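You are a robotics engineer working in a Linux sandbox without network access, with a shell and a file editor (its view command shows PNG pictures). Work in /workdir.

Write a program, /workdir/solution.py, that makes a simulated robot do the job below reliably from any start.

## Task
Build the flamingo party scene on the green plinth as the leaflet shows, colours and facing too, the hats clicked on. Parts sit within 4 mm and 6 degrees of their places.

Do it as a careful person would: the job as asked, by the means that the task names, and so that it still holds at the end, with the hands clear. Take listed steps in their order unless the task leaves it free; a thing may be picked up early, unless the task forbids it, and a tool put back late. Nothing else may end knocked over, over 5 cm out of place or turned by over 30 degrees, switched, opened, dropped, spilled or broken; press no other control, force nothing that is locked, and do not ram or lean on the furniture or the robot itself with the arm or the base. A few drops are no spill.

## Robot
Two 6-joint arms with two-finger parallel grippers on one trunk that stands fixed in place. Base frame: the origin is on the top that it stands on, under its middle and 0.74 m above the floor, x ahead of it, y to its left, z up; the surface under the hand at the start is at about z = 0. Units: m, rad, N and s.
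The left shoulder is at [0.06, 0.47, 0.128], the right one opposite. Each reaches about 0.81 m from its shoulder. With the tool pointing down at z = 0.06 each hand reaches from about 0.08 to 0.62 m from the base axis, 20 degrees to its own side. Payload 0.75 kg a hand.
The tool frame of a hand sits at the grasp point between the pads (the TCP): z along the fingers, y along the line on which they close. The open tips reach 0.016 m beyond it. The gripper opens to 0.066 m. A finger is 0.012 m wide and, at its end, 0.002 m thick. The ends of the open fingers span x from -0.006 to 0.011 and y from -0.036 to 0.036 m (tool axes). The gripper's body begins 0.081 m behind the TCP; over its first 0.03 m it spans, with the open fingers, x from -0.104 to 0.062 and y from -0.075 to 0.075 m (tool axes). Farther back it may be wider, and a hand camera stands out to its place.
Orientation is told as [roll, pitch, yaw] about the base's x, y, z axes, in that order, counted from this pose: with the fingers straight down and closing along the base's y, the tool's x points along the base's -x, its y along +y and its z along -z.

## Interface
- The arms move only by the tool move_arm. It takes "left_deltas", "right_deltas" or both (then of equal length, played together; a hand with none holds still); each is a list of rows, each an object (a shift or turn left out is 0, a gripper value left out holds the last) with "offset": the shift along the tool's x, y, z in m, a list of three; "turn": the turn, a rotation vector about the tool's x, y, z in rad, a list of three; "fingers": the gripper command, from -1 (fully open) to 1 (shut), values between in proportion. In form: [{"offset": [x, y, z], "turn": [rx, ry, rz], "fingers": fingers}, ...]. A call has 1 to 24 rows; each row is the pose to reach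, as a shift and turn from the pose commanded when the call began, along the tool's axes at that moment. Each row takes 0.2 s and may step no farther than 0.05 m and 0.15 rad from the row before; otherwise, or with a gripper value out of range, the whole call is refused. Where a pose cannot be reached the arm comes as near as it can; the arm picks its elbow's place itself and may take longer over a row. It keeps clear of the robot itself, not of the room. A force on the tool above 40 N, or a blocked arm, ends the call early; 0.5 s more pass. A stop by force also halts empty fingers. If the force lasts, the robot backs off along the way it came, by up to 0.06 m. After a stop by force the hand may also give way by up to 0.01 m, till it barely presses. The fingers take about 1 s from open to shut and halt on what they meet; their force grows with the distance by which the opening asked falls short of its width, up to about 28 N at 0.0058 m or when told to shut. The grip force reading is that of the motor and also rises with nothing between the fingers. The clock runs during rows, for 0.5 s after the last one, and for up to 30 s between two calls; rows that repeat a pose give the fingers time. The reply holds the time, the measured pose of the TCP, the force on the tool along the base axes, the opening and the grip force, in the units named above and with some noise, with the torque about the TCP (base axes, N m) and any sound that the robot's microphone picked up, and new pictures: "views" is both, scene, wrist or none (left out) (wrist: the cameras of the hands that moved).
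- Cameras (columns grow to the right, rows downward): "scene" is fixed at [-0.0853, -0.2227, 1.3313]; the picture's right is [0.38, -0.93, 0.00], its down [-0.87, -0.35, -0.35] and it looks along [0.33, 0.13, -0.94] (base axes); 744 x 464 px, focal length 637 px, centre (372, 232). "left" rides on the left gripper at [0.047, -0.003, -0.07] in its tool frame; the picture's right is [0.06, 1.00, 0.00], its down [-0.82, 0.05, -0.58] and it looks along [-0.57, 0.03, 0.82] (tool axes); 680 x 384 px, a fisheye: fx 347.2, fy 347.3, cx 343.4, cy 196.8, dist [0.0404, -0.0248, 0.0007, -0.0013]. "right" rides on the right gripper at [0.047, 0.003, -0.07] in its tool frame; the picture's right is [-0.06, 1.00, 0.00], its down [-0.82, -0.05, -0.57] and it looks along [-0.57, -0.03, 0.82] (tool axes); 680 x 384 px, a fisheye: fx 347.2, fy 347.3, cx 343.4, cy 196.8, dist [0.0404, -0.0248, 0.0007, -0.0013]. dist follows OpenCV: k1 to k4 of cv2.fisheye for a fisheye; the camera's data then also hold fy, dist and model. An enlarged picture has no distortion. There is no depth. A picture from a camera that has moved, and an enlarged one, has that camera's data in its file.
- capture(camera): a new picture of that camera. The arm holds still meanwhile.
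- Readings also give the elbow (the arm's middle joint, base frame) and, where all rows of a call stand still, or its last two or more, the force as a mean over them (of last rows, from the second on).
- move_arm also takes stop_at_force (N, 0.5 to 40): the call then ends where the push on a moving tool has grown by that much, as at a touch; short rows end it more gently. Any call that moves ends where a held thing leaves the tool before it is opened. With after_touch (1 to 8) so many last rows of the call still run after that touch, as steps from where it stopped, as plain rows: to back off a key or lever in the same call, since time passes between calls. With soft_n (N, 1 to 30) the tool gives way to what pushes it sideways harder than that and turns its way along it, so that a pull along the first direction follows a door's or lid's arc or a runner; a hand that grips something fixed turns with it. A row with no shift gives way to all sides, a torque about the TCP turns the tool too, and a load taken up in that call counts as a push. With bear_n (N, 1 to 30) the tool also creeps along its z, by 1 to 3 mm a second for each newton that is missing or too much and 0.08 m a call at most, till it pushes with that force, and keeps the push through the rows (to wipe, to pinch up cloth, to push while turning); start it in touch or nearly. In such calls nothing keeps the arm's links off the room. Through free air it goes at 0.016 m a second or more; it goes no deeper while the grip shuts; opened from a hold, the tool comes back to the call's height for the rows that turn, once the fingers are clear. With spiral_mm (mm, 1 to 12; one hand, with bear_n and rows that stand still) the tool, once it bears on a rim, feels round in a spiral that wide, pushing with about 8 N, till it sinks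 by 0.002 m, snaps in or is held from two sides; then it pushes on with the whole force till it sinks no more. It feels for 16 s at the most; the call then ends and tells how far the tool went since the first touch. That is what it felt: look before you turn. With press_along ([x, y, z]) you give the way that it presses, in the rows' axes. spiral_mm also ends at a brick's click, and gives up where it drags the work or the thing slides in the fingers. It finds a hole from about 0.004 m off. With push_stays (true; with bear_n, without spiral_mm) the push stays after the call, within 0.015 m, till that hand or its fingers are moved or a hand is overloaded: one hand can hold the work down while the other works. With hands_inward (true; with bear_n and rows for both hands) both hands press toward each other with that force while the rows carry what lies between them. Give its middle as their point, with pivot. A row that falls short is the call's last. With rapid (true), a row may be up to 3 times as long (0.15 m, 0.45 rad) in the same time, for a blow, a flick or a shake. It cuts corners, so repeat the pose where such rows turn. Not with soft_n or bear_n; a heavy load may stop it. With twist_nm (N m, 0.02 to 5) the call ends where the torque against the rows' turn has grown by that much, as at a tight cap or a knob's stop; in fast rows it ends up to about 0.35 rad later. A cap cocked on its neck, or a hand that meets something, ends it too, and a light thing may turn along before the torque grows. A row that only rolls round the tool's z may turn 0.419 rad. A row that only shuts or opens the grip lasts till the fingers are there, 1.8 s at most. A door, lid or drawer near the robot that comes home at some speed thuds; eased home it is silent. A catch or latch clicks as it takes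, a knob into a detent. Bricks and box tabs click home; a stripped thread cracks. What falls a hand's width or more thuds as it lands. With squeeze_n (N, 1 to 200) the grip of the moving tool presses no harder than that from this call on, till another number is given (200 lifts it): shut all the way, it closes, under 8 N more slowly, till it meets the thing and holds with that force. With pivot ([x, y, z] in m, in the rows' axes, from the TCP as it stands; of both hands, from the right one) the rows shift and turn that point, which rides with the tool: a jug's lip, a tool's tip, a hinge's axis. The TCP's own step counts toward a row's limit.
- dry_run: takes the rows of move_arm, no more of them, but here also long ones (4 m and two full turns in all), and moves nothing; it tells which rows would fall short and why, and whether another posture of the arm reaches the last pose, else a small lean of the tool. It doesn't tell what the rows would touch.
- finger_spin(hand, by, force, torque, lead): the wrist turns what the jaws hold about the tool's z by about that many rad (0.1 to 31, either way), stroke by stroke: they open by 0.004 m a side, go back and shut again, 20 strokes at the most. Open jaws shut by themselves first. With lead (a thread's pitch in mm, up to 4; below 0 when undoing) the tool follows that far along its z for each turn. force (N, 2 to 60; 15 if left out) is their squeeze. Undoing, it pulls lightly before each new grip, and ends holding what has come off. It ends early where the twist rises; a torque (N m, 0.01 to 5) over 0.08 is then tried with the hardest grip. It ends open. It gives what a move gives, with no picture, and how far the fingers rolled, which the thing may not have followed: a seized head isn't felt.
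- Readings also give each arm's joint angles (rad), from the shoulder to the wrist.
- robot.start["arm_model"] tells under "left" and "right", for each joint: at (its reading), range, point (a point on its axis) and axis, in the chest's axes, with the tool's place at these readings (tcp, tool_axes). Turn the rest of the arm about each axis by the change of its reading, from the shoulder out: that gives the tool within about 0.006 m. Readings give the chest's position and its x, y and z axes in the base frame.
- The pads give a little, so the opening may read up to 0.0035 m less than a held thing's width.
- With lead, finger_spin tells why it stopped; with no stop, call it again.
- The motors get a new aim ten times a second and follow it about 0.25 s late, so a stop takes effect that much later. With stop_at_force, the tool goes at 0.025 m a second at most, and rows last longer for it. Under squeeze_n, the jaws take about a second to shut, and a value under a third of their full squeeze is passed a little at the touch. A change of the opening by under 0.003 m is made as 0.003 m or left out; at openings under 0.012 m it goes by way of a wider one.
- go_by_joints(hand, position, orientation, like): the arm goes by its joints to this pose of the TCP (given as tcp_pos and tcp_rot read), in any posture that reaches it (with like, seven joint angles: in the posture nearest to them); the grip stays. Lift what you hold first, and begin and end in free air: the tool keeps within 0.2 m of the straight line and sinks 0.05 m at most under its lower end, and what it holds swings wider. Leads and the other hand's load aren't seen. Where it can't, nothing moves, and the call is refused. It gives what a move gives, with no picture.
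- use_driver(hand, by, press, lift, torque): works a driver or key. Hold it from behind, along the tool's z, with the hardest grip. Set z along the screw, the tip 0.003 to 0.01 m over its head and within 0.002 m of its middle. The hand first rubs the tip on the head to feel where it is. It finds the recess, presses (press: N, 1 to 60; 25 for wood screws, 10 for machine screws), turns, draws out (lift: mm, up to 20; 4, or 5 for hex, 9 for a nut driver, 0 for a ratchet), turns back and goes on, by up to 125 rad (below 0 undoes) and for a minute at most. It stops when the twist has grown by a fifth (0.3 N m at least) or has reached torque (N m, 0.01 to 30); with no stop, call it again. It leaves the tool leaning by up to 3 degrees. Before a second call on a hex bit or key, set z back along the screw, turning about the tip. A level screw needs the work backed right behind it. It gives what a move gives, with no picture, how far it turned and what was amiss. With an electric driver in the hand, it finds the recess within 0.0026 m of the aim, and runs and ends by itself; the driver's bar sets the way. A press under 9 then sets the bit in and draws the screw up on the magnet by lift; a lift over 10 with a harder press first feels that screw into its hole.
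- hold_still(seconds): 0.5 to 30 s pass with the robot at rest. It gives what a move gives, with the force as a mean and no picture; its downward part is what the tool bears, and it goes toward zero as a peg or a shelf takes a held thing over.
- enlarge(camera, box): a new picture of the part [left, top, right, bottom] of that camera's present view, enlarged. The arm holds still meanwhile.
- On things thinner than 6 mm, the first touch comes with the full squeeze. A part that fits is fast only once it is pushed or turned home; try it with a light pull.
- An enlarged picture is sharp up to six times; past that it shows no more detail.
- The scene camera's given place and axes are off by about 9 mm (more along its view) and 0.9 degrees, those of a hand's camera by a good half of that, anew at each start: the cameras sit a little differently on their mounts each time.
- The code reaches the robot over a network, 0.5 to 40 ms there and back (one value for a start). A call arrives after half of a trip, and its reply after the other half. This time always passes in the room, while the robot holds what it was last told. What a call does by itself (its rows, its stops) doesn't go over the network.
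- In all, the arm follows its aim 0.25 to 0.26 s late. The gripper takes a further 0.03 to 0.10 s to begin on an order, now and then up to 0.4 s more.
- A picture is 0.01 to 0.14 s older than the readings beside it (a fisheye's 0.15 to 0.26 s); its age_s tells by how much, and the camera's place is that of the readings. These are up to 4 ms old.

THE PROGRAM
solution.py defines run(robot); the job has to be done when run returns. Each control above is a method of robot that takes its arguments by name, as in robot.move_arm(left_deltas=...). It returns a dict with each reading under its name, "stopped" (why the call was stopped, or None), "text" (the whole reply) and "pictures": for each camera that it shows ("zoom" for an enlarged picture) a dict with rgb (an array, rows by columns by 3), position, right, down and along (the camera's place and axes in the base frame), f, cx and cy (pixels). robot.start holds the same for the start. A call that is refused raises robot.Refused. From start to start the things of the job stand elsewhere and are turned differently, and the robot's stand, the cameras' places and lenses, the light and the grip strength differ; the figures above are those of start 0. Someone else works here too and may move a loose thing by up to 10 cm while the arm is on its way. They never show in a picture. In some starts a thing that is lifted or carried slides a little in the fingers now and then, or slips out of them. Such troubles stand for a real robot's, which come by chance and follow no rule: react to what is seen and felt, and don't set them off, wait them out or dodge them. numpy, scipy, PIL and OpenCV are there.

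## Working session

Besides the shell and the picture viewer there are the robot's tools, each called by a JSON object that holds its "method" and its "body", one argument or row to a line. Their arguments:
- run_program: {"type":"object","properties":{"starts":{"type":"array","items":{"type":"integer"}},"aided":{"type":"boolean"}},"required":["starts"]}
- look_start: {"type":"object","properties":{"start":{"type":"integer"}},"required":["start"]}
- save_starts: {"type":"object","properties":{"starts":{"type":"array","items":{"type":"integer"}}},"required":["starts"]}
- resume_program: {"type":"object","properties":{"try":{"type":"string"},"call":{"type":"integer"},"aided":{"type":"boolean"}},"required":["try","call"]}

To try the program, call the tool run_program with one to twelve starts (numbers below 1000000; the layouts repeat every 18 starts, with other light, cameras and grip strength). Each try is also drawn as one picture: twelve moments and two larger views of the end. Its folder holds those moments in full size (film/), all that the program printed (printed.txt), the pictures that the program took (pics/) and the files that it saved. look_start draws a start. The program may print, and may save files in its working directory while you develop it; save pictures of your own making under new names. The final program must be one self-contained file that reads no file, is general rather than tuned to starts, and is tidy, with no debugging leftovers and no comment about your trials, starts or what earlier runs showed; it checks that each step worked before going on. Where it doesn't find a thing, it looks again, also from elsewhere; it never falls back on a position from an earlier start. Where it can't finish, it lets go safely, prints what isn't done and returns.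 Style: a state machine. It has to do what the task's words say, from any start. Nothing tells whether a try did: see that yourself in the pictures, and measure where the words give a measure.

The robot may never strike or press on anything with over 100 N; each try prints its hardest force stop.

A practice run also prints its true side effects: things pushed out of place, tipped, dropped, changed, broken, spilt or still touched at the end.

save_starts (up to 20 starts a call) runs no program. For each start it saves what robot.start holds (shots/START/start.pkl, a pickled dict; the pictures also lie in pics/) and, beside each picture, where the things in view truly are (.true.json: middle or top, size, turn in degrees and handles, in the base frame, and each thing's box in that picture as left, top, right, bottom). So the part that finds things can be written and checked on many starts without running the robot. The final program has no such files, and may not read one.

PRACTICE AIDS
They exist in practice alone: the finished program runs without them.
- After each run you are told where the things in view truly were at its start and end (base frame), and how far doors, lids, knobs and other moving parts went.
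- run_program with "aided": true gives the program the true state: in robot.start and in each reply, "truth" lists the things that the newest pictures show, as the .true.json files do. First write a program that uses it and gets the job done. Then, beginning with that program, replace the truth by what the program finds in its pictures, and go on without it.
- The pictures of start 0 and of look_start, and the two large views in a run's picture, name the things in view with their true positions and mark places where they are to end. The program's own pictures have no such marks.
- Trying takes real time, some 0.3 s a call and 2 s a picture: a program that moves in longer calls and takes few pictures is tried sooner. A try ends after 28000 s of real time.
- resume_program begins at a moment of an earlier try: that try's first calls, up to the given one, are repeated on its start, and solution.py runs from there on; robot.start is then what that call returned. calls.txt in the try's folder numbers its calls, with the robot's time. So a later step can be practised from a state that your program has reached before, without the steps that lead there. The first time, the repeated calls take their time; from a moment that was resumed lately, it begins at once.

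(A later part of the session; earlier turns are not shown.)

View /workdir/viz/scenes0.png

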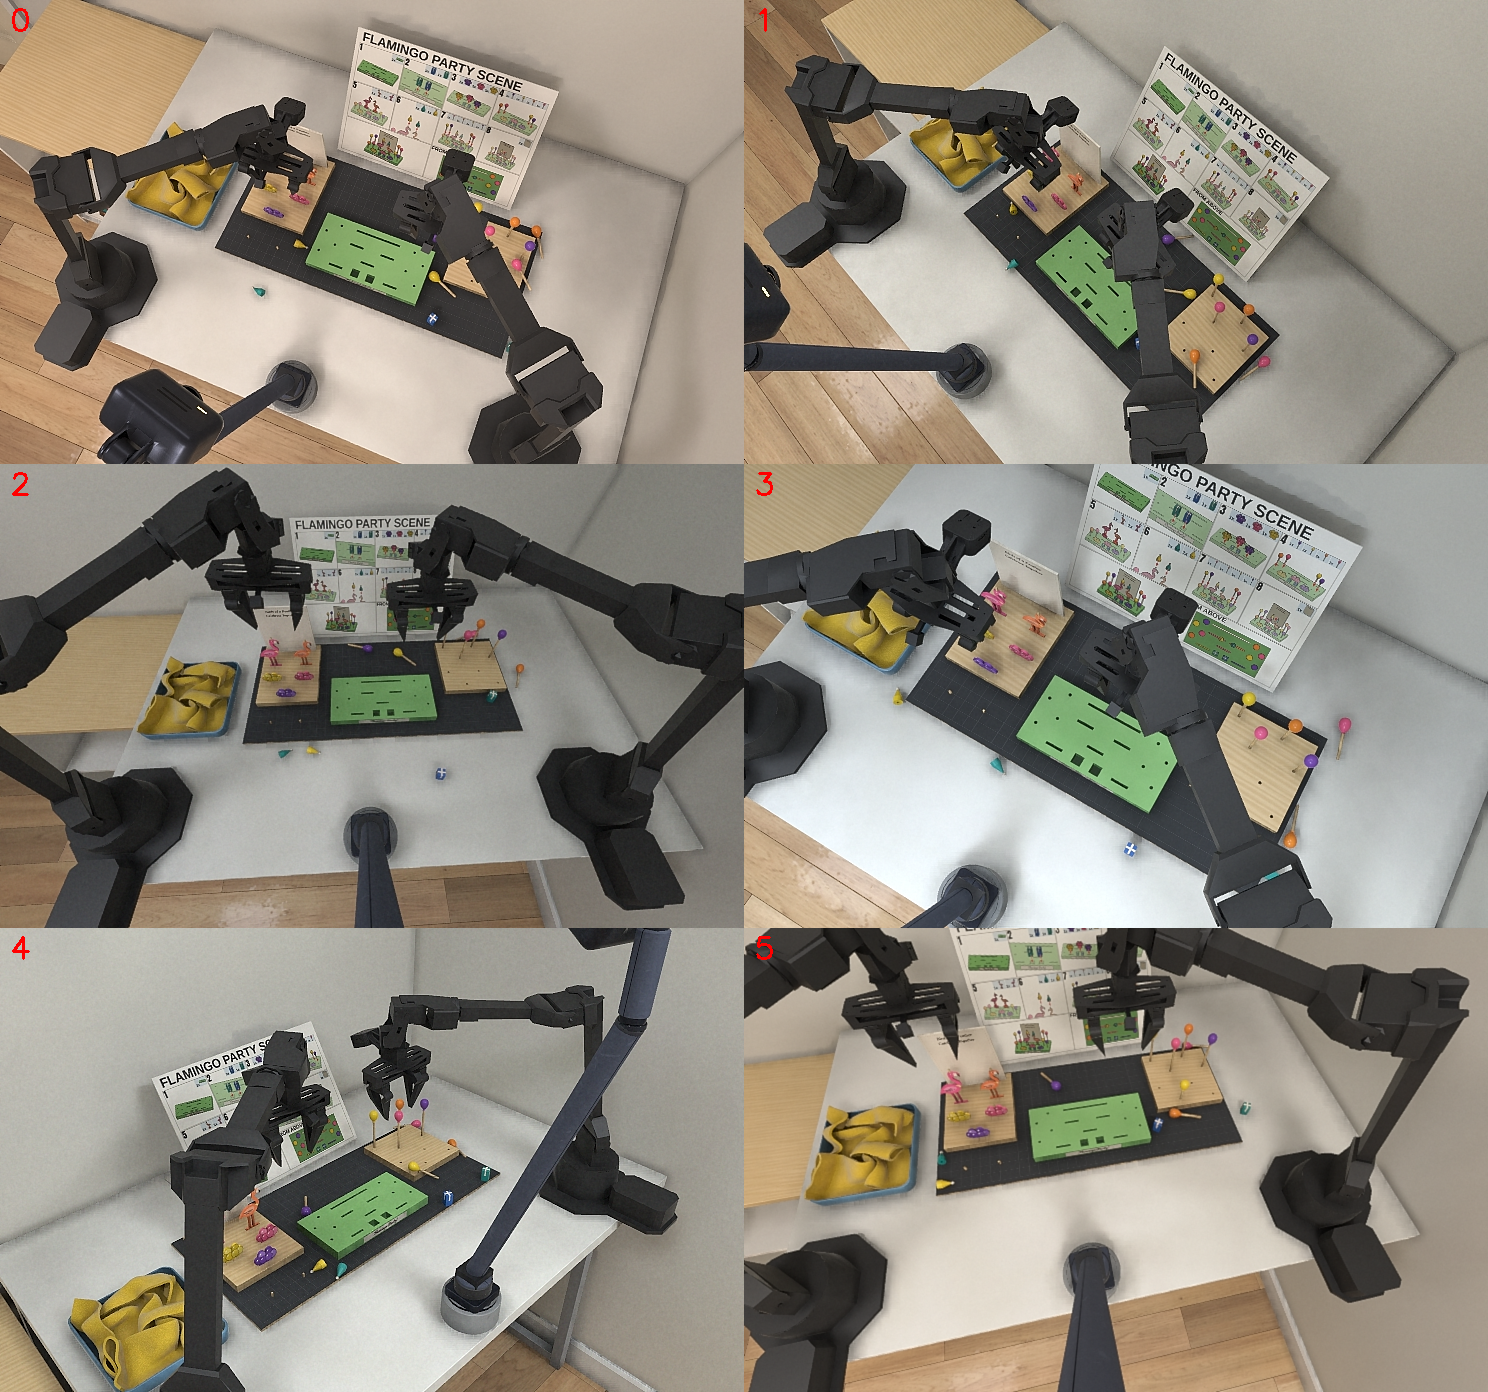

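View /workdir/viz/scenes1.png

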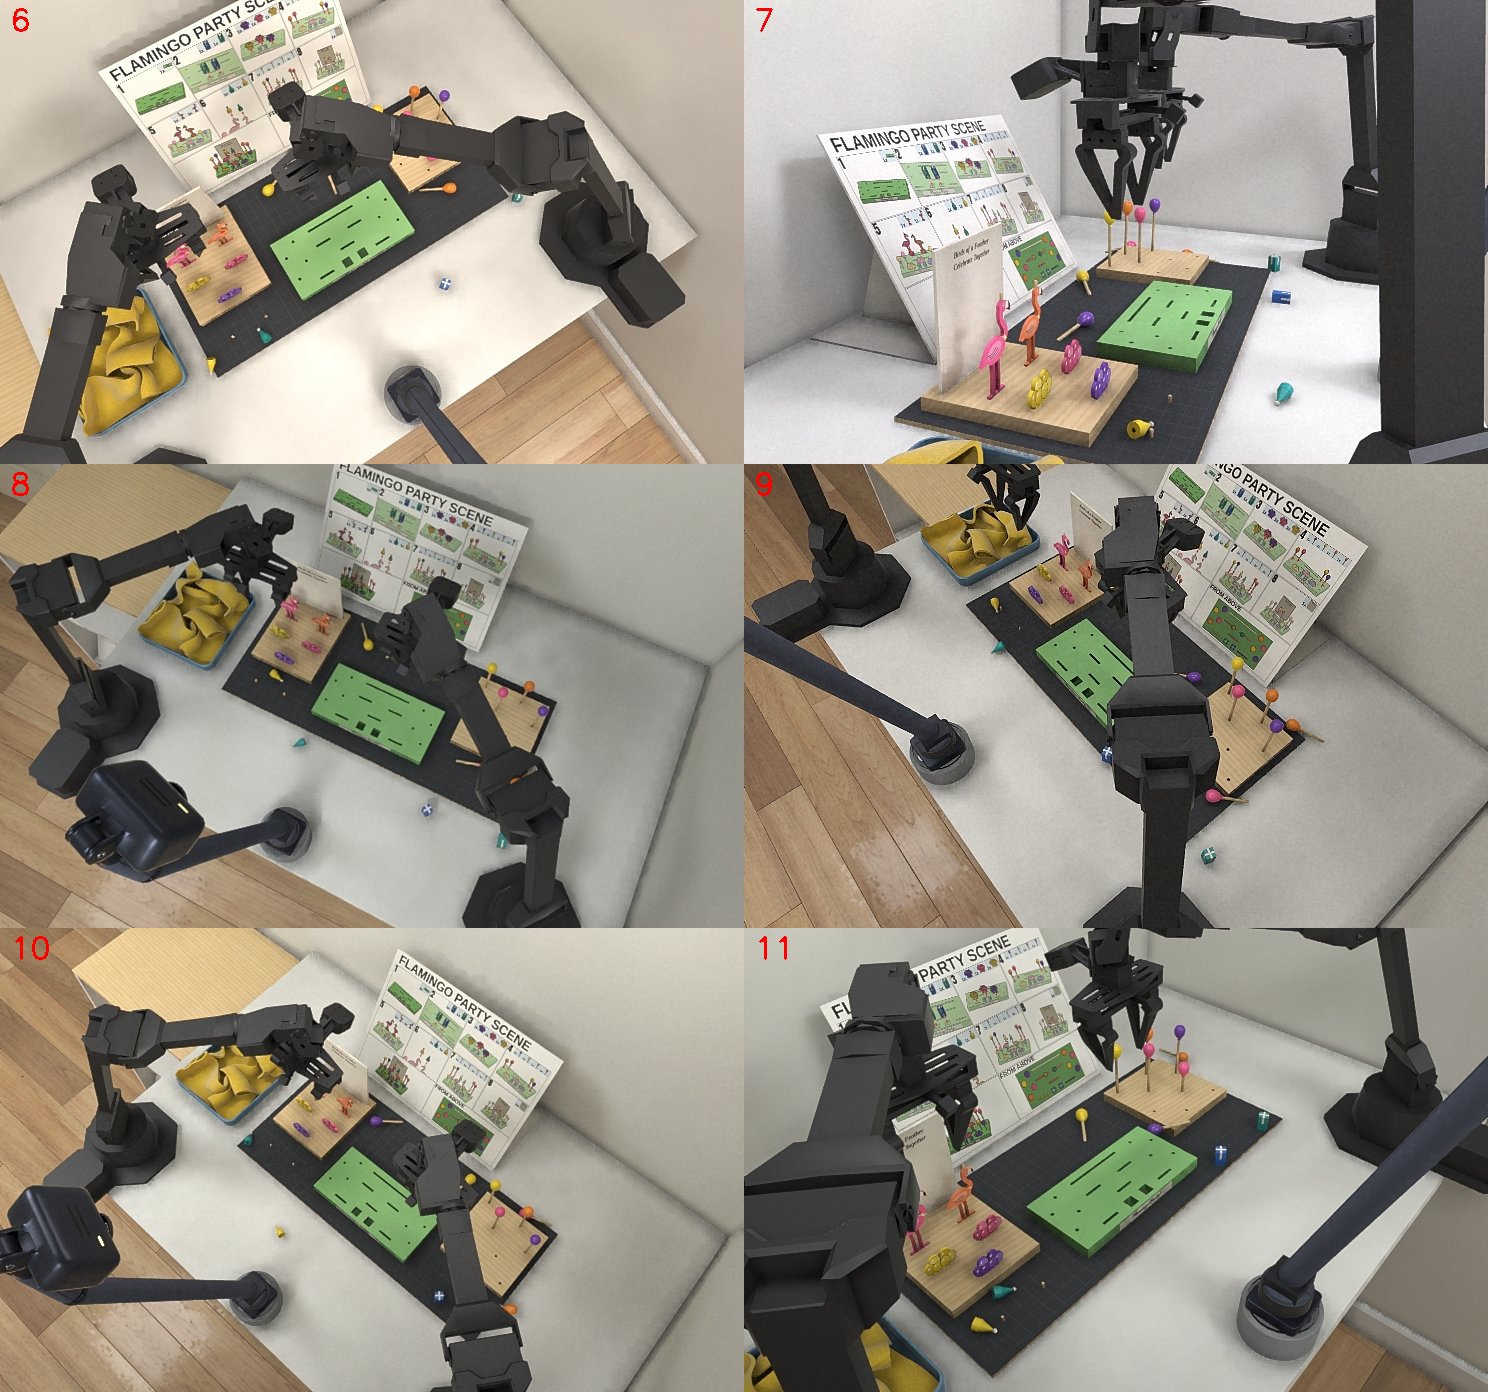

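View /workdir/viz/scenes2.png

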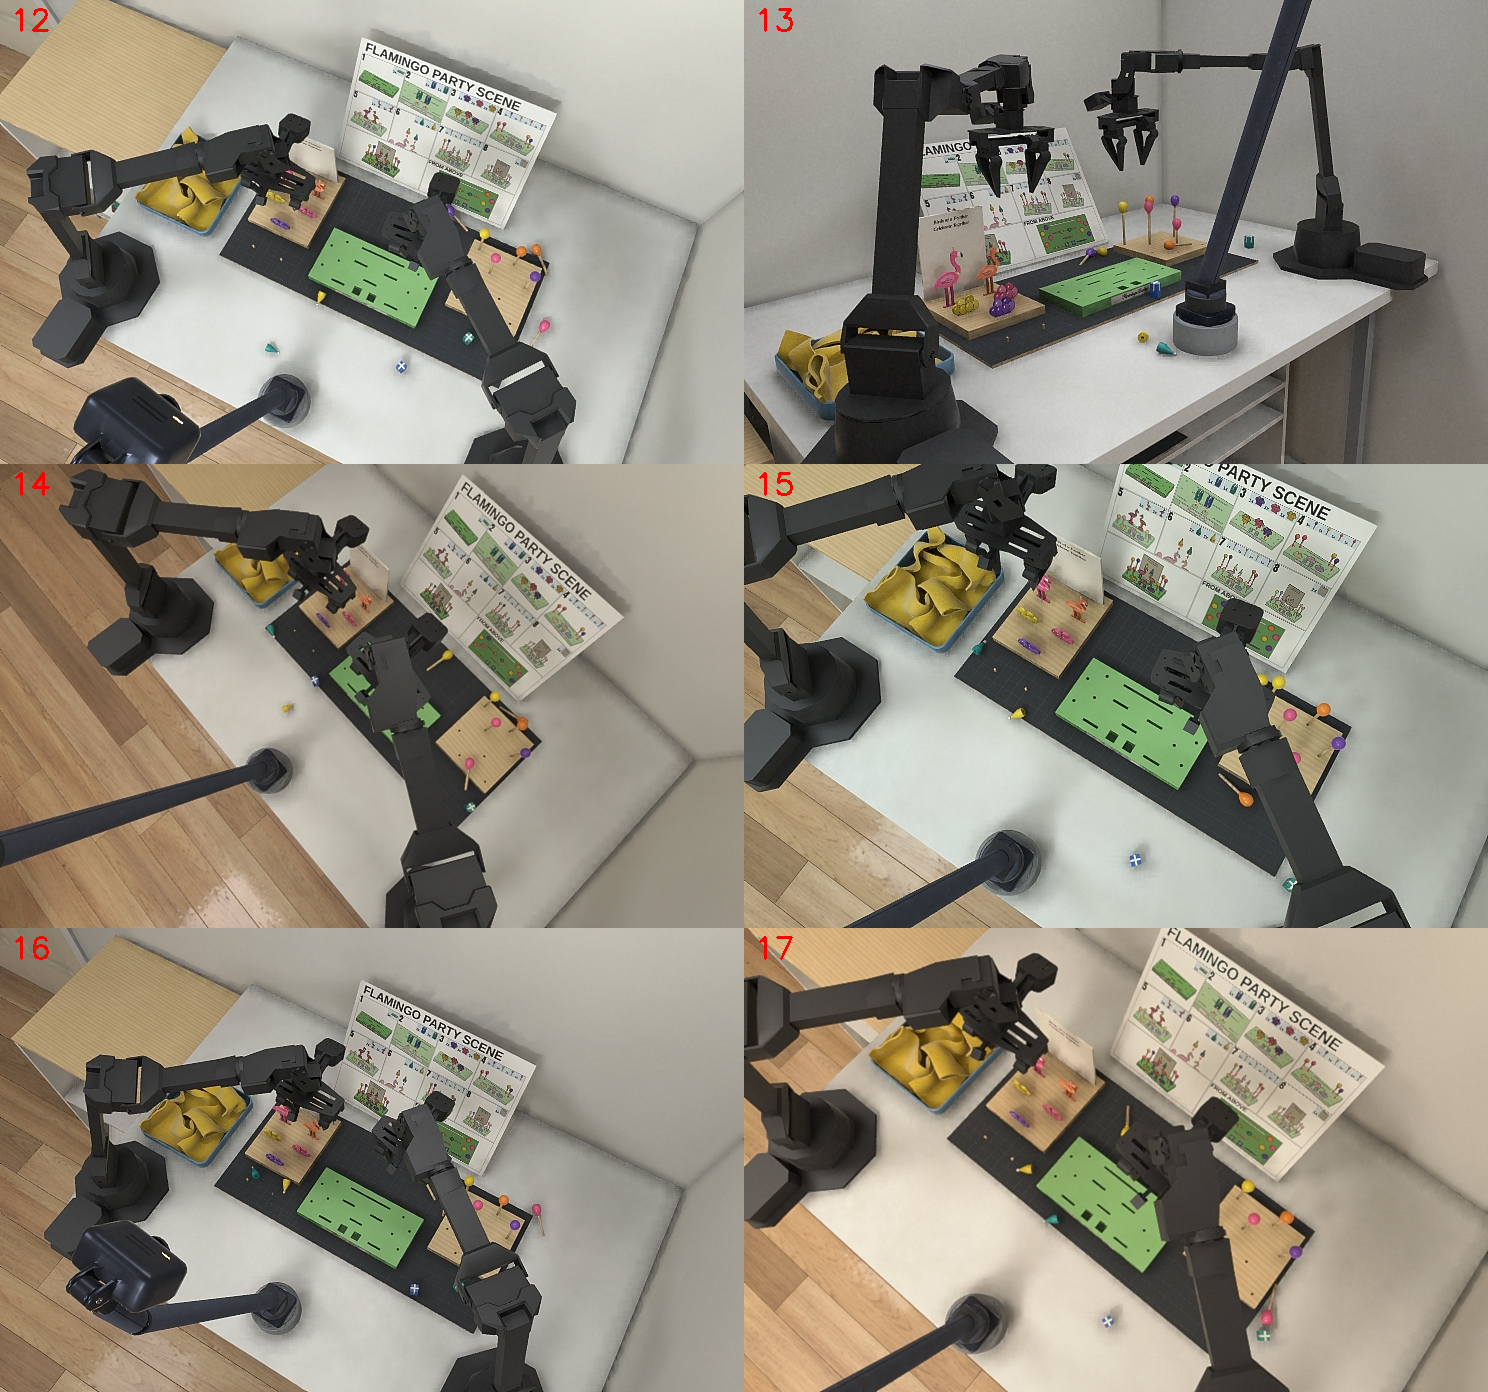

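```bash
cd /workdir; cat > solution.py <<'E'
import numpy as np, os, sys, time
from scipy.spatial.transform import Rotation as Rot
R0=np.diag([-1.,1,-1])
def rpy(r): return Rot.from_euler('xyz',r).as_matrix()@R0
class Arm:
    def __init__(s,robot,name):
        s.r=robot;s.n=name
        s.p=np.array(robot.start[name+'_tcp_pos']);s.R=rpy(robot.start[name+'_tcp_rot'])
    def go(s,p,R,fingers=None,**kw):
        p=np.array(p,float)
        d=s.R.T@(p-s.p); w=Rot.from_matrix(s.R.T@R).as_rotvec()
        n=int(max(1,np.ceil(np.linalg.norm(d)/0.03),np.ceil(np.linalg.norm(w)/0.12)))
        rows=[dict(offset=list(d*(i+1)/n),turn=list(w*(i+1)/n)) for i in range(n)]
        if fingers is not None:
            for r in rows:r['fingers']=fingers
        o=s.r.move_arm(**{s.n+'_deltas':rows},**kw)
        s.p=p;s.R=R
        print(o['text'])
        return o
def run(robot):
    print(os.getcwd(),os.listdir('.'),sys.version,os.path.exists('/workdir/shots'),os.cpu_count())
    print([a for a in dir(robot) if not a.startswith('_')])
    print(robot.start.keys()); print(robot.start.get('truth'))
    L=Arm(robot,'left');R=Arm(robot,'right')
    L.go([0.25,0.33,0.3],R0)
    o=R.go([0.38,0.0,0.25],rpy([0,-1.3,0]),views='both')
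    print(o.keys())
    for b in ([140,0,540,226],[140,158,540,384],[0,0,680,384]):
        o=robot.enlarge(camera='right',box=b)
        print(o['text'],{k:(v if k!='rgb' else v.shape) for k,v in o['pictures']['zoom'].items()})
    print(o.get('truth'))
E
```

```text
(no output)
```

{"method": "run_program", "body": {
  "starts": [0],
  "aided": true
}}

```text
start 0: the program ran to its end; ended at 5 s after 5 calls; force stops 0; side effects: none; picture: runs/003_start0/film.png
truly, at the start (base frame, m): flamingo figure middle [0.427, 0.23, 0.067], turned -90.0 degrees; flamingo figure middle [0.427, 0.15, 0.061], turned -90.0 degrees; balloon bunch middle [0.377, 0.23, 0.03], turned -90.0 degrees; balloon bunch middle [0.377, 0.15, 0.03], turned -90.0 degrees; balloon bunch middle [0.327, 0.19, 0.03], turned -90.0 degrees; backdrop middle [0.477, 0.19, 0.091], turned -90.0 degrees; tall balloon middle [0.427, -0.346, 0.065], turned -90.0 degrees; tall balloon middle [0.467, -0.224, 0.065], turned -90.0 degrees; short balloon middle [0.394, -0.36, 0.026], turned -59.0 degrees; short balloon middle [0.484, -0.373, 0.011], turned 122.0 degrees; tall balloon middle [0.466, -0.304, 0.065], turned -90.0 degrees; tall balloon middle [0.428, -0.264, 0.065], turned -90.0 degrees; short balloon middle [0.315, -0.21, 0.013], turned 158.0 degrees; short balloon middle [0.433, -0.148, 0.013], turned -61.0 degrees; toy present middle [0.239, -0.387, 0.014], turned 92.0 degrees; toy present middle [0.234, -0.215, 0.02], turned 71.0 degrees
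truly, at the end (base frame, m): flamingo figure middle [0.427, 0.23, 0.067], turned -90.0 degrees; flamingo figure middle [0.427, 0.15, 0.061], turned -90.0 degrees; balloon bunch middle [0.377, 0.23, 0.03], turned -90.0 degrees; balloon bunch middle [0.377, 0.15, 0.03], turned -90.0 degrees; balloon bunch middle [0.327, 0.19, 0.03], turned -90.0 degrees; backdrop middle [0.477, 0.19, 0.091], turned -90.0 degrees; tall balloon middle [0.427, -0.346, 0.065], turned -90.0 degrees; tall balloon middle [0.467, -0.224, 0.065], turned -90.0 degrees; short balloon middle [0.394, -0.36, 0.026], turned -59.0 degrees; short balloon middle [0.484, -0.373, 0.011], turned 122.0 degrees; tall balloon middle [0.466, -0.304, 0.065], turned -90.0 degrees; tall balloon middle [0.428, -0.264, 0.065], turned -90.0 degrees; short balloon middle [0.315, -0.21, 0.013], turned 158.0 degrees; short balloon middle [0.433, -0.148, 0.013], turned -61.0 degrees; toy present middle [0.239, -0.387, 0.014], turned 92.0 degrees; toy present middle [0.234, -0.215, 0.02], turned 71.0 degrees
9984, 0.0542]), 'down': array([-0.3315, -0.0449,  0.9424]), 'along': array([ 0.9433, -0.0356,  0.3301]), 'f': 174.8, 'cx': 374.8, 'cy': 374.8, 'age_s': 0.201, 'rgb': (680, 680, 3)}
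[{'name': 'flamingo figure', 'centre': [0.427, 0.23, 0.067], 'size': [0.058, 0.004, 0.118], 'yaw': -90.0, 'tilt': 0, 'foot_top_z': [0.008, 0.126]}, {'name': 'flamingo figure', 'centre': [0.427, 0.15, 0.061], 'size': [0.051, 0.004, 0.106], 'yaw': -90.0, 'tilt': 0, 'foot_top_z': [0.008, 0.114]}, {'name': 'balloon bunch', 'centre': [0.377, 0.23, 0.03], 'size': [0.048, 0.004, 0.044], 'yaw': -90.0, 'tilt': 0, 'foot_top_z': [0.008, 0.052]}, {'name': 'balloon bunch', 'centre': [0.377, 0.15, 0.03], 'size': [0.048, 0.004, 0.044], 'yaw': -90.0, 'tilt': 0, 'foot_top_z': [0.008, 0.052]}, {'name': 'balloon bunch', 'centre': [0.327, 0.19, 0.03], 'size': [0.048, 0.004, 0.044], 'yaw': -90.0, 'tilt': 0, 'foot_top_z': [0.008, 0.052]}, {'name': 'backdrop', 'centre': [0.477, 0.19, 0.091], 'size': [0.13, 0.004, 0.166], 'yaw': -90.0, 'tilt': 0, 'foot_top_z': [0.008, 0.174]}, {'name': 'tall balloon', 'centre': [0.427, -0.346, 0.065], 'size': [0.021, 0.02, 0.113], 'yaw': -90.0, 'tilt': 1, 'foot_top_z': [0.008, 0.121]}, {'name': 'tall balloon', 'centre': [0.467, -0.224, 0.065], 'size': [0.021, 0.02, 0.113], 'yaw': -90.0, 'tilt': 1, 'foot_top_z': [0.008, 0.121]}, {'name': 'short balloon', 'centre': [0.394, -0.36, 0.026], 'size': [0.021, 0.02, 0.074], 'yaw': -59.0, 'tilt': 74, 'foot_top_z': [0.002, 0.05]}, {'name': 'short balloon', 'centre': [0.484, -0.373, 0.011], 'size': [0.021, 0.02, 0.074], 'yaw': 122.0, 'tilt': 76, 'foot_top_z': [-0.008, 0.029]}, {'name': 'tall balloon', 'centre': [0.466, -0.304, 0.065], 'size': [0.021, 0.02, 0.113], 'yaw': -90.0, 'tilt': 1, 'foot_top_z': [0.008, 0.121]}, {'name': 'tall balloon', 'centre': [0.428, -0.264, 0.065], 'size': [0.021, 0.02, 0.113], 'yaw': -90.0, 'tilt': 1, 'foot_top_z': [0.008, 0.121]}, {'name': 'short balloon', 'centre': [0.315, -0.21, 0.013], 'size':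 [0.021, 0.02, 0.074], 'yaw': 158.0, 'tilt': 82, 'foot_top_z': [-0.002, 0.028]}, {'name': 'short balloon', 'centre': [0.433, -0.148, 0.013], 'size': [0.021, 0.02, 0.074], 'yaw': -61.0, 'tilt': 82, 'foot_top_z': [-0.002, 0.028]}, {'name': 'toy present', 'centre': [0.239, -0.387, 0.014], 'size': [0.016, 0.016, 0.028], 'yaw': 92.0, 'tilt': 0, 'foot_top_z': [0.0, 0.028]}, {'name': 'toy present', 'centre': [0.234, -0.215, 0.02], 'size': [0.016, 0.016, 0.028], 'yaw': 71.0, 'tilt': 0, 'foot_top_z': [0.006, 0.034]}]
```

```bash
cd /workdir; ls -R runs/003_start0; cut -c1-600 runs/003_start0/printed.txt; cat runs/003_start0/calls.txt | cut -c1-300
```

```text
runs/003_start0:
calls.txt
film
film.png
pics
printed.txt
solution.py

runs/003_start0/film:
00_0s.png
01_0s.png
02_0s.png
03_5s.png
04_5s.png
05_5s.png
06_5s.png
07_5s.png
08_5s.png
09_5s.png
10_5s.png
11_5s.png

runs/003_start0/pics:
000_left.json
000_left.png
000_right.json
000_right.png
000_scene.json
000_scene.png
002_right.json
002_right.png
002_scene.json
002_scene.png
003_zoom.json
003_zoom.png
004_zoom.json
004_zoom.png
005_zoom.json
005_zoom.png
/workdir/runs/003_start0 ['.link', 'solution.py', 'printed.txt', 'pics'] 3.13.15 (main, Aug  5 2026, 12:25:43) [GCC 15.3.0] True 2
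['Refused', 'start']
dict_keys(['stopped', 'text', 't', 'left_tcp_pos', 'left_tcp_rot', 'left_ft_force', 'left_moment', 'left_grip_width', 'left_grasp_force', 'left_joint angles', 'left_elbow', 'right_tcp_pos', 'right_tcp_rot', 'right_ft_force', 'right_moment', 'right_grip_width', 'right_grasp_force', 'right_joint angles', 'right_elbow', 'chest position', 'chest axes', 'truth', 'pictures', 'arm_model'])
[{'name': 'flamingo figure', 'centre': [0.427, 0.23, 0.067], 'size': [0.058, 0.004, 0.118], 'yaw': -90.0, 'tilt': 0, 'foot_top_z': [0.008, 0.126]}, {'name': 'flamingo figure', 'centre': [0.427, 0.15, 0.061], 'size': [0.051, 0.004, 0.106], 'yaw': -90.0, 'tilt': 0, 'foot_top_z': [0.008, 0.114]}, {'name': 'balloon bunch', 'centre': [0.377, 0.23, 0.03], 'size': [0.048, 0.004, 0.044], 'yaw': -90.0, 'tilt': 0, 'foot_top_z': [0.008, 0.052]}, {'name': 'balloon bunch', 'centre': [0.377, 0.15, 0.03], 'size': [0.048, 0.004, 0.044], 'yaw': -90.0, 'tilt': 0, 'foot_top_z': [0.008, 0.052]}, {'name': 'balloon
t: 2.1
left_tcp_pos: [0.2536, 0.327, 0.2989]
left_tcp_rot: [-0.007, -0.002, -0.002]
left_ft_force: [6.0, -5.3, 5.0]
left_moment: [-0.12, -0.32, 0.06]
left_grip_width: 0.0659
left_grasp_force: 0.1
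left_joint angles: [0.632, -0.368, 0.0, 1.705, 0.005, 1.799, 0.63]
left_elbow: [0.0179, 0.501, 0.429]
right_tcp_pos: [0.3083, -0.1751, 0.2812]
right_tcp_rot: [-0.007, 0.007, 0.002]
right_ft_force: [-0.6, 1.1, -0.4]
right_moment: [-0.01, 0.02, 0.0]
right_grip_width: 0.0659
right_grasp_force: 0.1
right_joint angles: [0.871, 0.117, 0.0, 1.246, 0.002, 1.789, 0.867]
right_elbow: [0.121, -0.398, 0.4191]
left joints allow a turn about the tool's z of: [3.665, -2.269]
chest position: [-0.0001, -0.0, 0.1283]
chest axes: [[1.0, 0.0, 0.0], [0.0, 1.0, 0.0], [0.0, 0.0, 1.0]]
t: 4.9
left_tcp_pos: [0.2526, 0.3286, 0.2989]
left_tcp_rot: [-0.007, 0.0, -0.002]
left_ft_force: [4.4, -4.0, 4.3]
left_moment: [-0.08, -0.28, 0.06]
left_grip_width: 0.0659
left_grasp_force: 0.0
left_joint angles: [0.63, -0.372, 0.0, 1.709, 0.005, 1.801, 0.628]
left_elbow: [0.017, 0.502, 0.4292]
right_tcp_pos: [0.3803, -0.0033, 0.2514]
right_tcp_rot: [-0.011, -1.292, 0.007]
right_ft_force: [-3.3, -13.6, -1.9]
right_moment: [0.03, 0.09, 0.14]
right_grip_width: 0.0659
right_grasp_force: 0.0
right_joint angles: [1.304, 0.478, 0.0, 1.297, -1.339, 1.264, 1.698]
right_elbow: [0.1099, -0.2859, 0.367]
right joints allow a turn about the tool's z of: [1.222, -4.712]
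chest position: [-0.0001, -0.0, 0.1283]
chest axes: [[1.0, 0.0, 0.0], [0.0, 1.0, 0.0], [0.0, 0.0, 1.0]]
dict_keys(['stopped', 'text', 't', 'left_tcp_pos', 'left_tcp_rot', 'left_ft_force', 'left_moment', 'left_grip_width', 'left_grasp_force', 'left_joint angles', 'left_elbow', 'right_tcp_pos', 'right_tcp_rot', 'right_ft_force', 'right_moment', 'right_grip_width', 'right_grasp_force', 'right_joint angles', 'right_elbow', "right joints allow a turn about the tool's z of", 'chest position', 'chest axes', 'truth', 'pictures'])
1.35 times; it has an f, cx and cy of its own {'position': array([ 0.3003, -0.0013,  0.2255]), 'right': array([0.0194, 0.9984, 0.0547]), 'down': array([-0.3288, -0.0453,  0.9433]), 'along': array([ 0.9442, -0.0363,  0.3274]), 'f': 467.3, 'cx': 347.3, 'cy': 485.9, 'age_s': 0.184, 'rgb': (680, 680, 3)}
1.36 times; it has an f, cx and cy of its own {'position': array([ 0.3005, -0.001 ,  0.2253]), 'right': array([0.0189, 0.9984, 0.0544]), 'down': array([-0.3306, -0.0451,  0.9427]), 'along': array([ 0.9436, -0.0358,  0.3293]), 'f': 473.6, 'cx': 347.3, 'cy': 209.7, 'age_s': 0.181, 'rgb': (680, 680, 3)}
0.50 times; it has an f, cx and cy of its own {'position': array([ 0.3005, -0.0009,  0.2252]), 'right': array([0.0188, 0.9984, 0.0542]), 'down': array([-0.3315, -0.0449,  0.9424]), 'along': array([ 0.9433, -0.0356,  0.3301]), 'f': 174.8, 'cx': 374.8, 'cy': 374.8, 'age_s': 0.201, 'rgb': (680, 680, 3)}
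[{'name': 'flamingo figure', 'centre': [0.427, 0.23, 0.067], 'size': [0.058, 0.004, 0.118], 'yaw': -90.0, 'tilt': 0, 'foot_top_z': [0.008, 0.126]}, {'name': 'flamingo figure', 'centre': [0.427, 0.15, 0.061], 'size': [0.051, 0.004, 0.106], 'yaw': -90.0, 'tilt': 0, 'foot_top_z': [0.008, 0.114]}, {'name': 'balloon bunch', 'centre': [0.377, 0.23, 0.03], 'size': [0.048, 0.004, 0.044], 'yaw': -90.0, 'tilt': 0, 'foot_top_z': [0.008, 0.052]}, {'name': 'balloon bunch', 'centre': [0.377, 0.15, 0.03], 'size': [0.048, 0.004, 0.044], 'yaw': -90.0, 'tilt': 0, 'foot_top_z': [0.008, 0.052]}, {'name': 'balloon
1 2.1 s move_arm
2 4.9 s move_arm
3 4.9 s enlarge
4 4.9 s enlarge
5 5.0 s enlarge
```

View /workdir/runs/003_start0/pics/002_right.png

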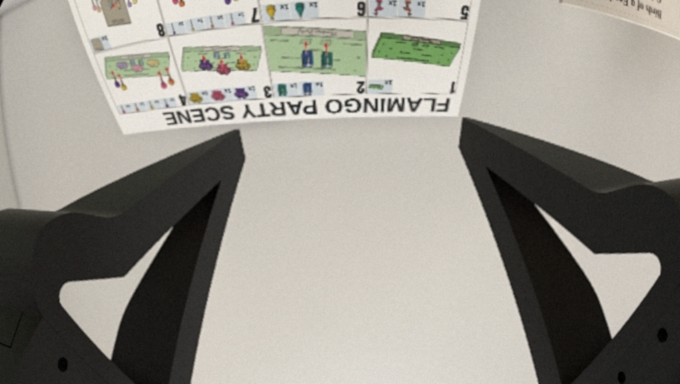

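View /workdir/runs/003_start0/film.png

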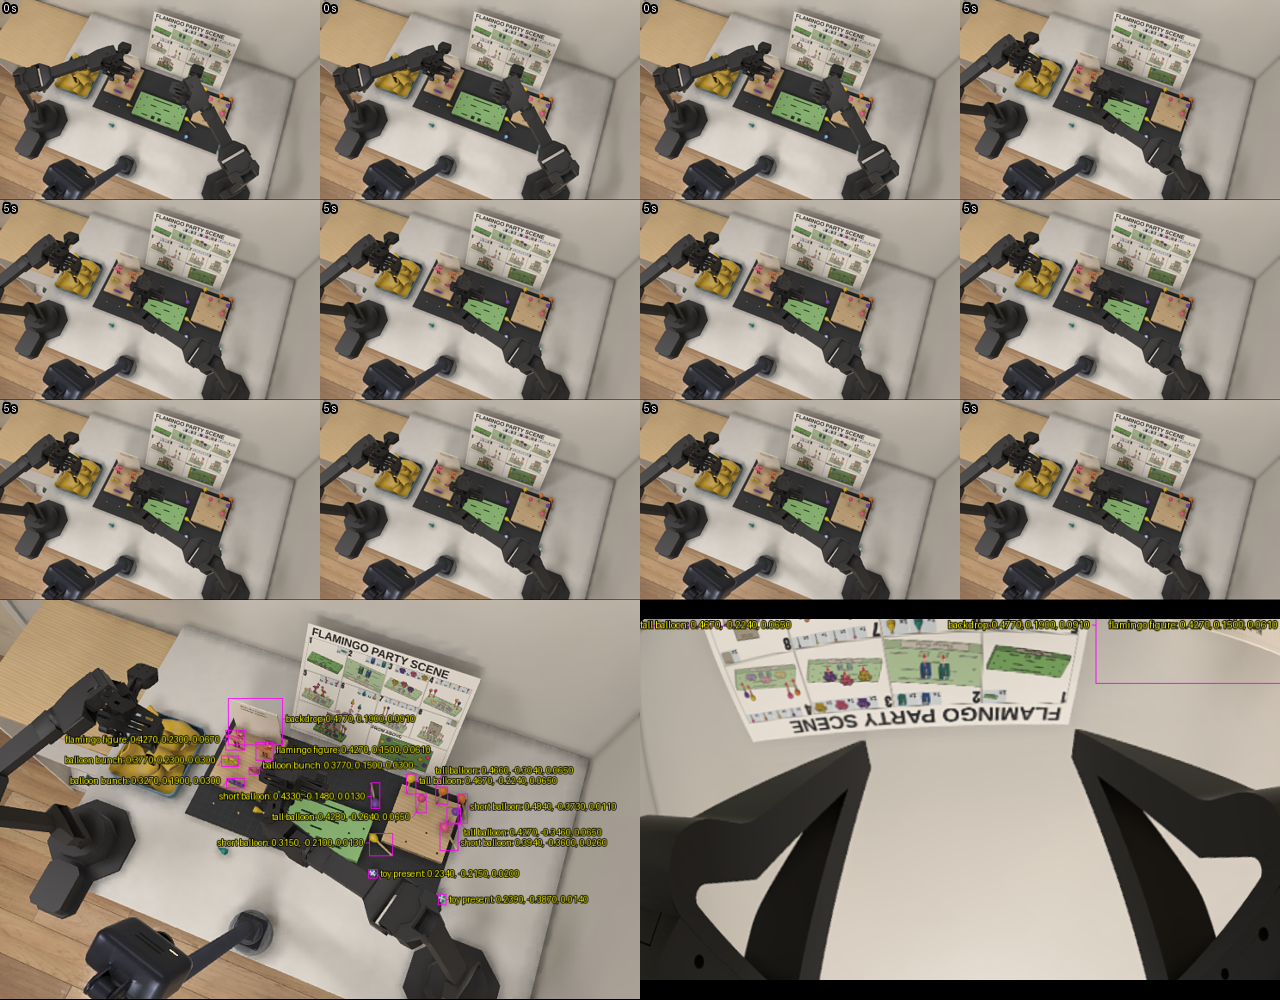

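```bash
cd /workdir; python3 - <<'E'
s=open('solution.py').read()
s=s[:s.index('def run')]
s=s.replace("print(o['text'])","")
open('base0.py','w').write(s)
s+='''
def run(robot):
    L=Arm(robot,'left');R=Arm(robot,'right')
    L.go([0.25,0.33,0.3],R0)
    o=R.go([0.36,-0.06,0.2],rpy([0,-0.45,0]),views='wrist')
    R.go([0.36,-0.06,0.26],rpy([0,-0.8,0]),views='wrist')
    R.go([0.45,-0.06,0.24],rpy([0,-0.8,0]),views='wrist')
    R.go([0.45,-0.06,0.2],rpy([0,-0.6,0]),views='wrist')
'''
open('solution.py','w').write(s)
E
```

```text
(no output)
```

{"method": "run_program", "body": {
  "starts": [0]
}}

```text
start 0: the program ran to its end; ended at 7 s after 5 calls; force stops 0; side effects: none; picture: runs/004_start0/film.png
truly, at the start (base frame, m): flamingo figure middle [0.427, 0.23, 0.067], turned -90.0 degrees; flamingo figure middle [0.427, 0.15, 0.061], turned -90.0 degrees; balloon bunch middle [0.377, 0.23, 0.03], turned -90.0 degrees; balloon bunch middle [0.377, 0.15, 0.03], turned -90.0 degrees; balloon bunch middle [0.327, 0.19, 0.03], turned -90.0 degrees; backdrop middle [0.477, 0.19, 0.091], turned -90.0 degrees; tall balloon middle [0.427, -0.346, 0.065], turned -90.0 degrees; tall balloon middle [0.467, -0.224, 0.065], turned -90.0 degrees; short balloon middle [0.394, -0.36, 0.026], turned -59.0 degrees; short balloon middle [0.484, -0.373, 0.011], turned 122.0 degrees; tall balloon middle [0.466, -0.304, 0.065], turned -90.0 degrees; tall balloon middle [0.428, -0.264, 0.065], turned -90.0 degrees; short balloon middle [0.315, -0.21, 0.013], turned 158.0 degrees; short balloon middle [0.433, -0.148, 0.013], turned -61.0 degrees; toy present middle [0.239, -0.387, 0.014], turned 92.0 degrees; toy present middle [0.234, -0.215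, 0.02], turned 71.0 degrees
truly, at the end (base frame, m): flamingo figure middle [0.427, 0.23, 0.067], turned -90.0 degrees; flamingo figure middle [0.427, 0.15, 0.061], turned -90.0 degrees; balloon bunch middle [0.377, 0.23, 0.03], turned -90.0 degrees; balloon bunch middle [0.377, 0.15, 0.03], turned -90.0 degrees; balloon bunch middle [0.327, 0.19, 0.03], turned -90.0 degrees; backdrop middle [0.477, 0.19, 0.091], turned -90.0 degrees; tall balloon middle [0.427, -0.346, 0.065], turned -90.0 degrees; tall balloon middle [0.467, -0.224, 0.065], turned -90.0 degrees; short balloon middle [0.394, -0.36, 0.026], turned -59.0 degrees; short balloon middle [0.484, -0.373, 0.011], turned 122.0 degrees; tall balloon middle [0.466, -0.304, 0.065], turned -90.0 degrees; tall balloon middle [0.428, -0.264, 0.065], turned -90.0 degrees; short balloon middle [0.315, -0.21, 0.013], turned 158.0 degrees; short balloon middle [0.433, -0.148, 0.013], turned -61.0 degrees; toy present middle [0.234, -0.215, 0.02], turned 71.0 degrees; party hat middle [0.286, 0.107, 0.012], turned -151.0 degrees
```

```bash
cd /workdir; python3 - <<'E'
import cv2,numpy as np
ims=[cv2.imread(f'runs/004_start0/pics/00{i}_right.png')[::-1,::-1] for i in (2,3,4,5)]
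cv2.imwrite('viz/a.png',np.vstack([np.hstack(ims[:2]),np.hstack(ims[2:])]))
E
```

```text
[ WARN:0@0.040] global loadsave.cpp:275 findDecoder imread_('runs/004_start0/pics/005_right.png'): can't open/read file: check file path/integrity
Traceback (most recent call last):
  File "<stdin>", line 2, in <module>
TypeError: 'NoneType' object is not subscriptable
```

View /workdir/viz/a.png

```text
The path /workdir/viz/a.png does not exist. Please provide a valid path.
```

```bash
cd /workdir; ls runs/004_start0/pics; python3 - <<'E'
import cv2,numpy as np,glob
ims=[cv2.imread(f)[::-1,::-1] for f in sorted(glob.glob('runs/004_start0/pics/*_right.png'))[1:]]
cv2.imwrite('viz/a.png',np.vstack([np.hstack(ims[:2]),np.hstack(ims[2:])]))
E
```

```text
000_left.json
000_left.png
000_right.json
000_right.png
000_scene.json
000_scene.png
002_right.json
002_right.png
003_right.json
003_right.png
004_right.json
004_right.png
006_right.json
006_right.png
```

View /workdir/viz/a.png

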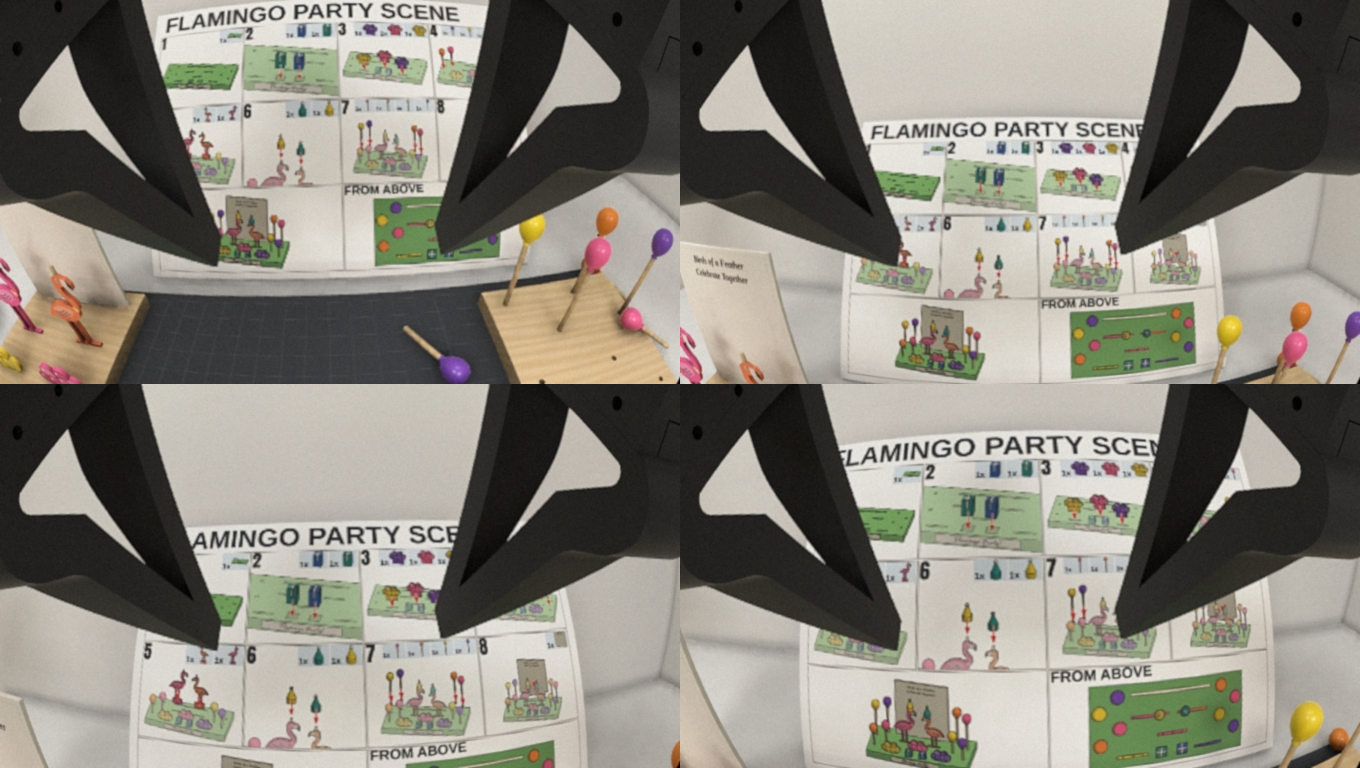

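```bash
cd /workdir; cp base0.py solution.py; cat >> solution.py <<'E'
def run(robot):
    import cv2
    L=Arm(robot,'left');R=Arm(robot,'right')
    L.go([0.25,0.33,0.3],R0)
    k=0
    def z(b):
        nonlocal k
        o=robot.enlarge(camera='right',box=b)
        cv2.imwrite(f'z{k}.png',o['pictures']['zoom']['rgb'][::-1,::-1,::-1]);k+=1
    for y,pit in ((0.03,-0.75),(-0.15,-0.75)):
        R.go([0.42,y,0.22],rpy([0,pit,0]))
        z([235,100,455,260]); z([235,0,455,160])
    R.go([0.42,-0.15,0.2],rpy([0,-0.45,0]))
    z([260,50,420,210])
    R.go([0.42,0.03,0.2],rpy([0,-0.45,0]))
    z([260,50,420,210])
E
```

```text
(no output)
```

{"method": "run_program", "body": {
  "starts": [0,7]
}}

```text
start 0: the program ran to its end; ended at 9 s after 11 calls; force stops 0; side effects: none; picture: runs/005_start0/film.png
truly, at the start (base frame, m): flamingo figure middle [0.427, 0.23, 0.067], turned -90.0 degrees; flamingo figure middle [0.427, 0.15, 0.061], turned -90.0 degrees; balloon bunch middle [0.377, 0.23, 0.03], turned -90.0 degrees; balloon bunch middle [0.377, 0.15, 0.03], turned -90.0 degrees; balloon bunch middle [0.327, 0.19, 0.03], turned -90.0 degrees; backdrop middle [0.477, 0.19, 0.091], turned -90.0 degrees; tall balloon middle [0.427, -0.346, 0.065], turned -90.0 degrees; tall balloon middle [0.467, -0.224, 0.065], turned -90.0 degrees; short balloon middle [0.394, -0.36, 0.026], turned -59.0 degrees; short balloon middle [0.484, -0.373, 0.011], turned 122.0 degrees; tall balloon middle [0.466, -0.304, 0.065], turned -90.0 degrees; tall balloon middle [0.428, -0.264, 0.065], turned -90.0 degrees; short balloon middle [0.315, -0.21, 0.013], turned 158.0 degrees; short balloon middle [0.433, -0.148, 0.013], turned -61.0 degrees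; toy present middle [0.239, -0.387, 0.014], turned 92.0 degrees; toy present middle [0.234, -0.215, 0.02], turned 71.0 degrees
truly, at the end (base frame, m): flamingo figure middle [0.427, 0.23, 0.067], turned -90.0 degrees; flamingo figure middle [0.427, 0.15, 0.061], turned -90.0 degrees; balloon bunch middle [0.377, 0.23, 0.03], turned -90.0 degrees; balloon bunch middle [0.377, 0.15, 0.03], turned -90.0 degrees; balloon bunch middle [0.327, 0.19, 0.03], turned -90.0 degrees; backdrop middle [0.477, 0.19, 0.091], turned -90.0 degrees; tall balloon middle [0.427, -0.346, 0.065], turned -90.0 degrees; tall balloon middle [0.467, -0.224, 0.065], turned -90.0 degrees; short balloon middle [0.394, -0.36, 0.026], turned -59.0 degrees; short balloon middle [0.484, -0.373, 0.011], turned 122.0 degrees; tall balloon middle [0.466, -0.304, 0.065], turned -90.0 degrees; tall balloon middle [0.428, -0.264, 0.065], turned -90.0 degrees; short balloon middle [0.315, -0.21, 0.013], turned 158.0 degrees; short balloon middle [0.433, -0.148, 0.013], turned -61.0 degrees; toy present middle [0.239, -0.387, 0.014], turned 92.0 degrees; toy present middle [0.234, -0.215, 0.02], turned 71.0 degrees

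start 7: the program ran to its end; ended at 9 s after 11 calls; force stops 0; side effects: none; picture: runs/005_start7/film.png
truly, at the start (base frame, m): flamingo figure middle [0.427, 0.23, 0.067], turned -90.0 degrees; flamingo figure middle [0.427, 0.15, 0.061], turned -90.0 degrees; balloon bunch middle [0.377, 0.23, 0.03], turned -90.0 degrees; balloon bunch middle [0.377, 0.15, 0.03], turned -90.0 degrees; balloon bunch middle [0.327, 0.19, 0.03], turned -90.0 degrees; backdrop middle [0.477, 0.19, 0.091], turned -90.0 degrees; tall balloon middle [0.426, -0.346, 0.065], turned -90.0 degrees; tall balloon middle [0.468, -0.224, 0.065], turned -90.0 degrees; short balloon middle [0.501, -0.381, 0.009], turned -33.0 degrees; short balloon middle [0.344, -0.387, 0.007], turned 91.0 degrees; tall balloon middle [0.466, -0.304, 0.065], turned -90.0 degrees; tall balloon middle [0.427, -0.264, 0.065], turned -90.0 degrees; short balloon middle [0.48, -0.147, 0.013], turned 33.0 degrees; short balloon middle [0.426, 0.025, 0.013], turned -13.0 degrees; toy present middle [0.209, -0.384, 0.014], turned -31.0 degrees; toy present middle [0.181, -0.223, 0.008], turned 93.0 degrees
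truly, at the end (base frame, m): flamingo figure middle [0.427, 0.23, 0.067], turned -90.0 degrees; flamingo figure middle [0.427, 0.15, 0.061], turned -90.0 degrees; balloon bunch middle [0.377, 0.23, 0.03], turned -90.0 degrees; balloon bunch middle [0.377, 0.15, 0.03], turned -90.0 degrees; balloon bunch middle [0.327, 0.19, 0.03], turned -90.0 degrees; backdrop middle [0.477, 0.19, 0.091], turned -90.0 degrees; tall balloon middle [0.426, -0.346, 0.065], turned -90.0 degrees; tall balloon middle [0.468, -0.224, 0.065], turned -90.0 degrees; short balloon middle [0.501, -0.381, 0.009], turned -33.0 degrees; short balloon middle [0.344, -0.387, 0.007], turned 91.0 degrees; tall balloon middle [0.466, -0.304, 0.065], turned -90.0 degrees; tall balloon middle [0.427, -0.264, 0.065], turned -90.0 degrees; short balloon middle [0.48, -0.147, 0.013], turned 33.0 degrees; short balloon middle [0.426, 0.025, 0.013], turned -13.0 degrees; toy present middle [0.209, -0.384, 0.014], turned -31.0 degrees; toy present middle [0.181, -0.223, 0.008], turned 93.0 degrees
```

```bash
cd /workdir; python3 - <<'E'
import cv2,numpy as np,glob
ims=[cv2.imread(f'runs/005_start0/z{k}.png') for k in range(6)]
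print([i.shape for i in ims])
cv2.imwrite('viz/a.png',np.vstack([np.hstack([ims[0],ims[2]]),np.hstack([ims[1],ims[3]])]))
cv2.imwrite('viz/b.png',np.hstack([ims[5],ims[4]]))
E
```

```text
[(680, 680, 3), (680, 680, 3), (680, 680, 3), (680, 680, 3), (680, 680, 3), (680, 680, 3)]
```

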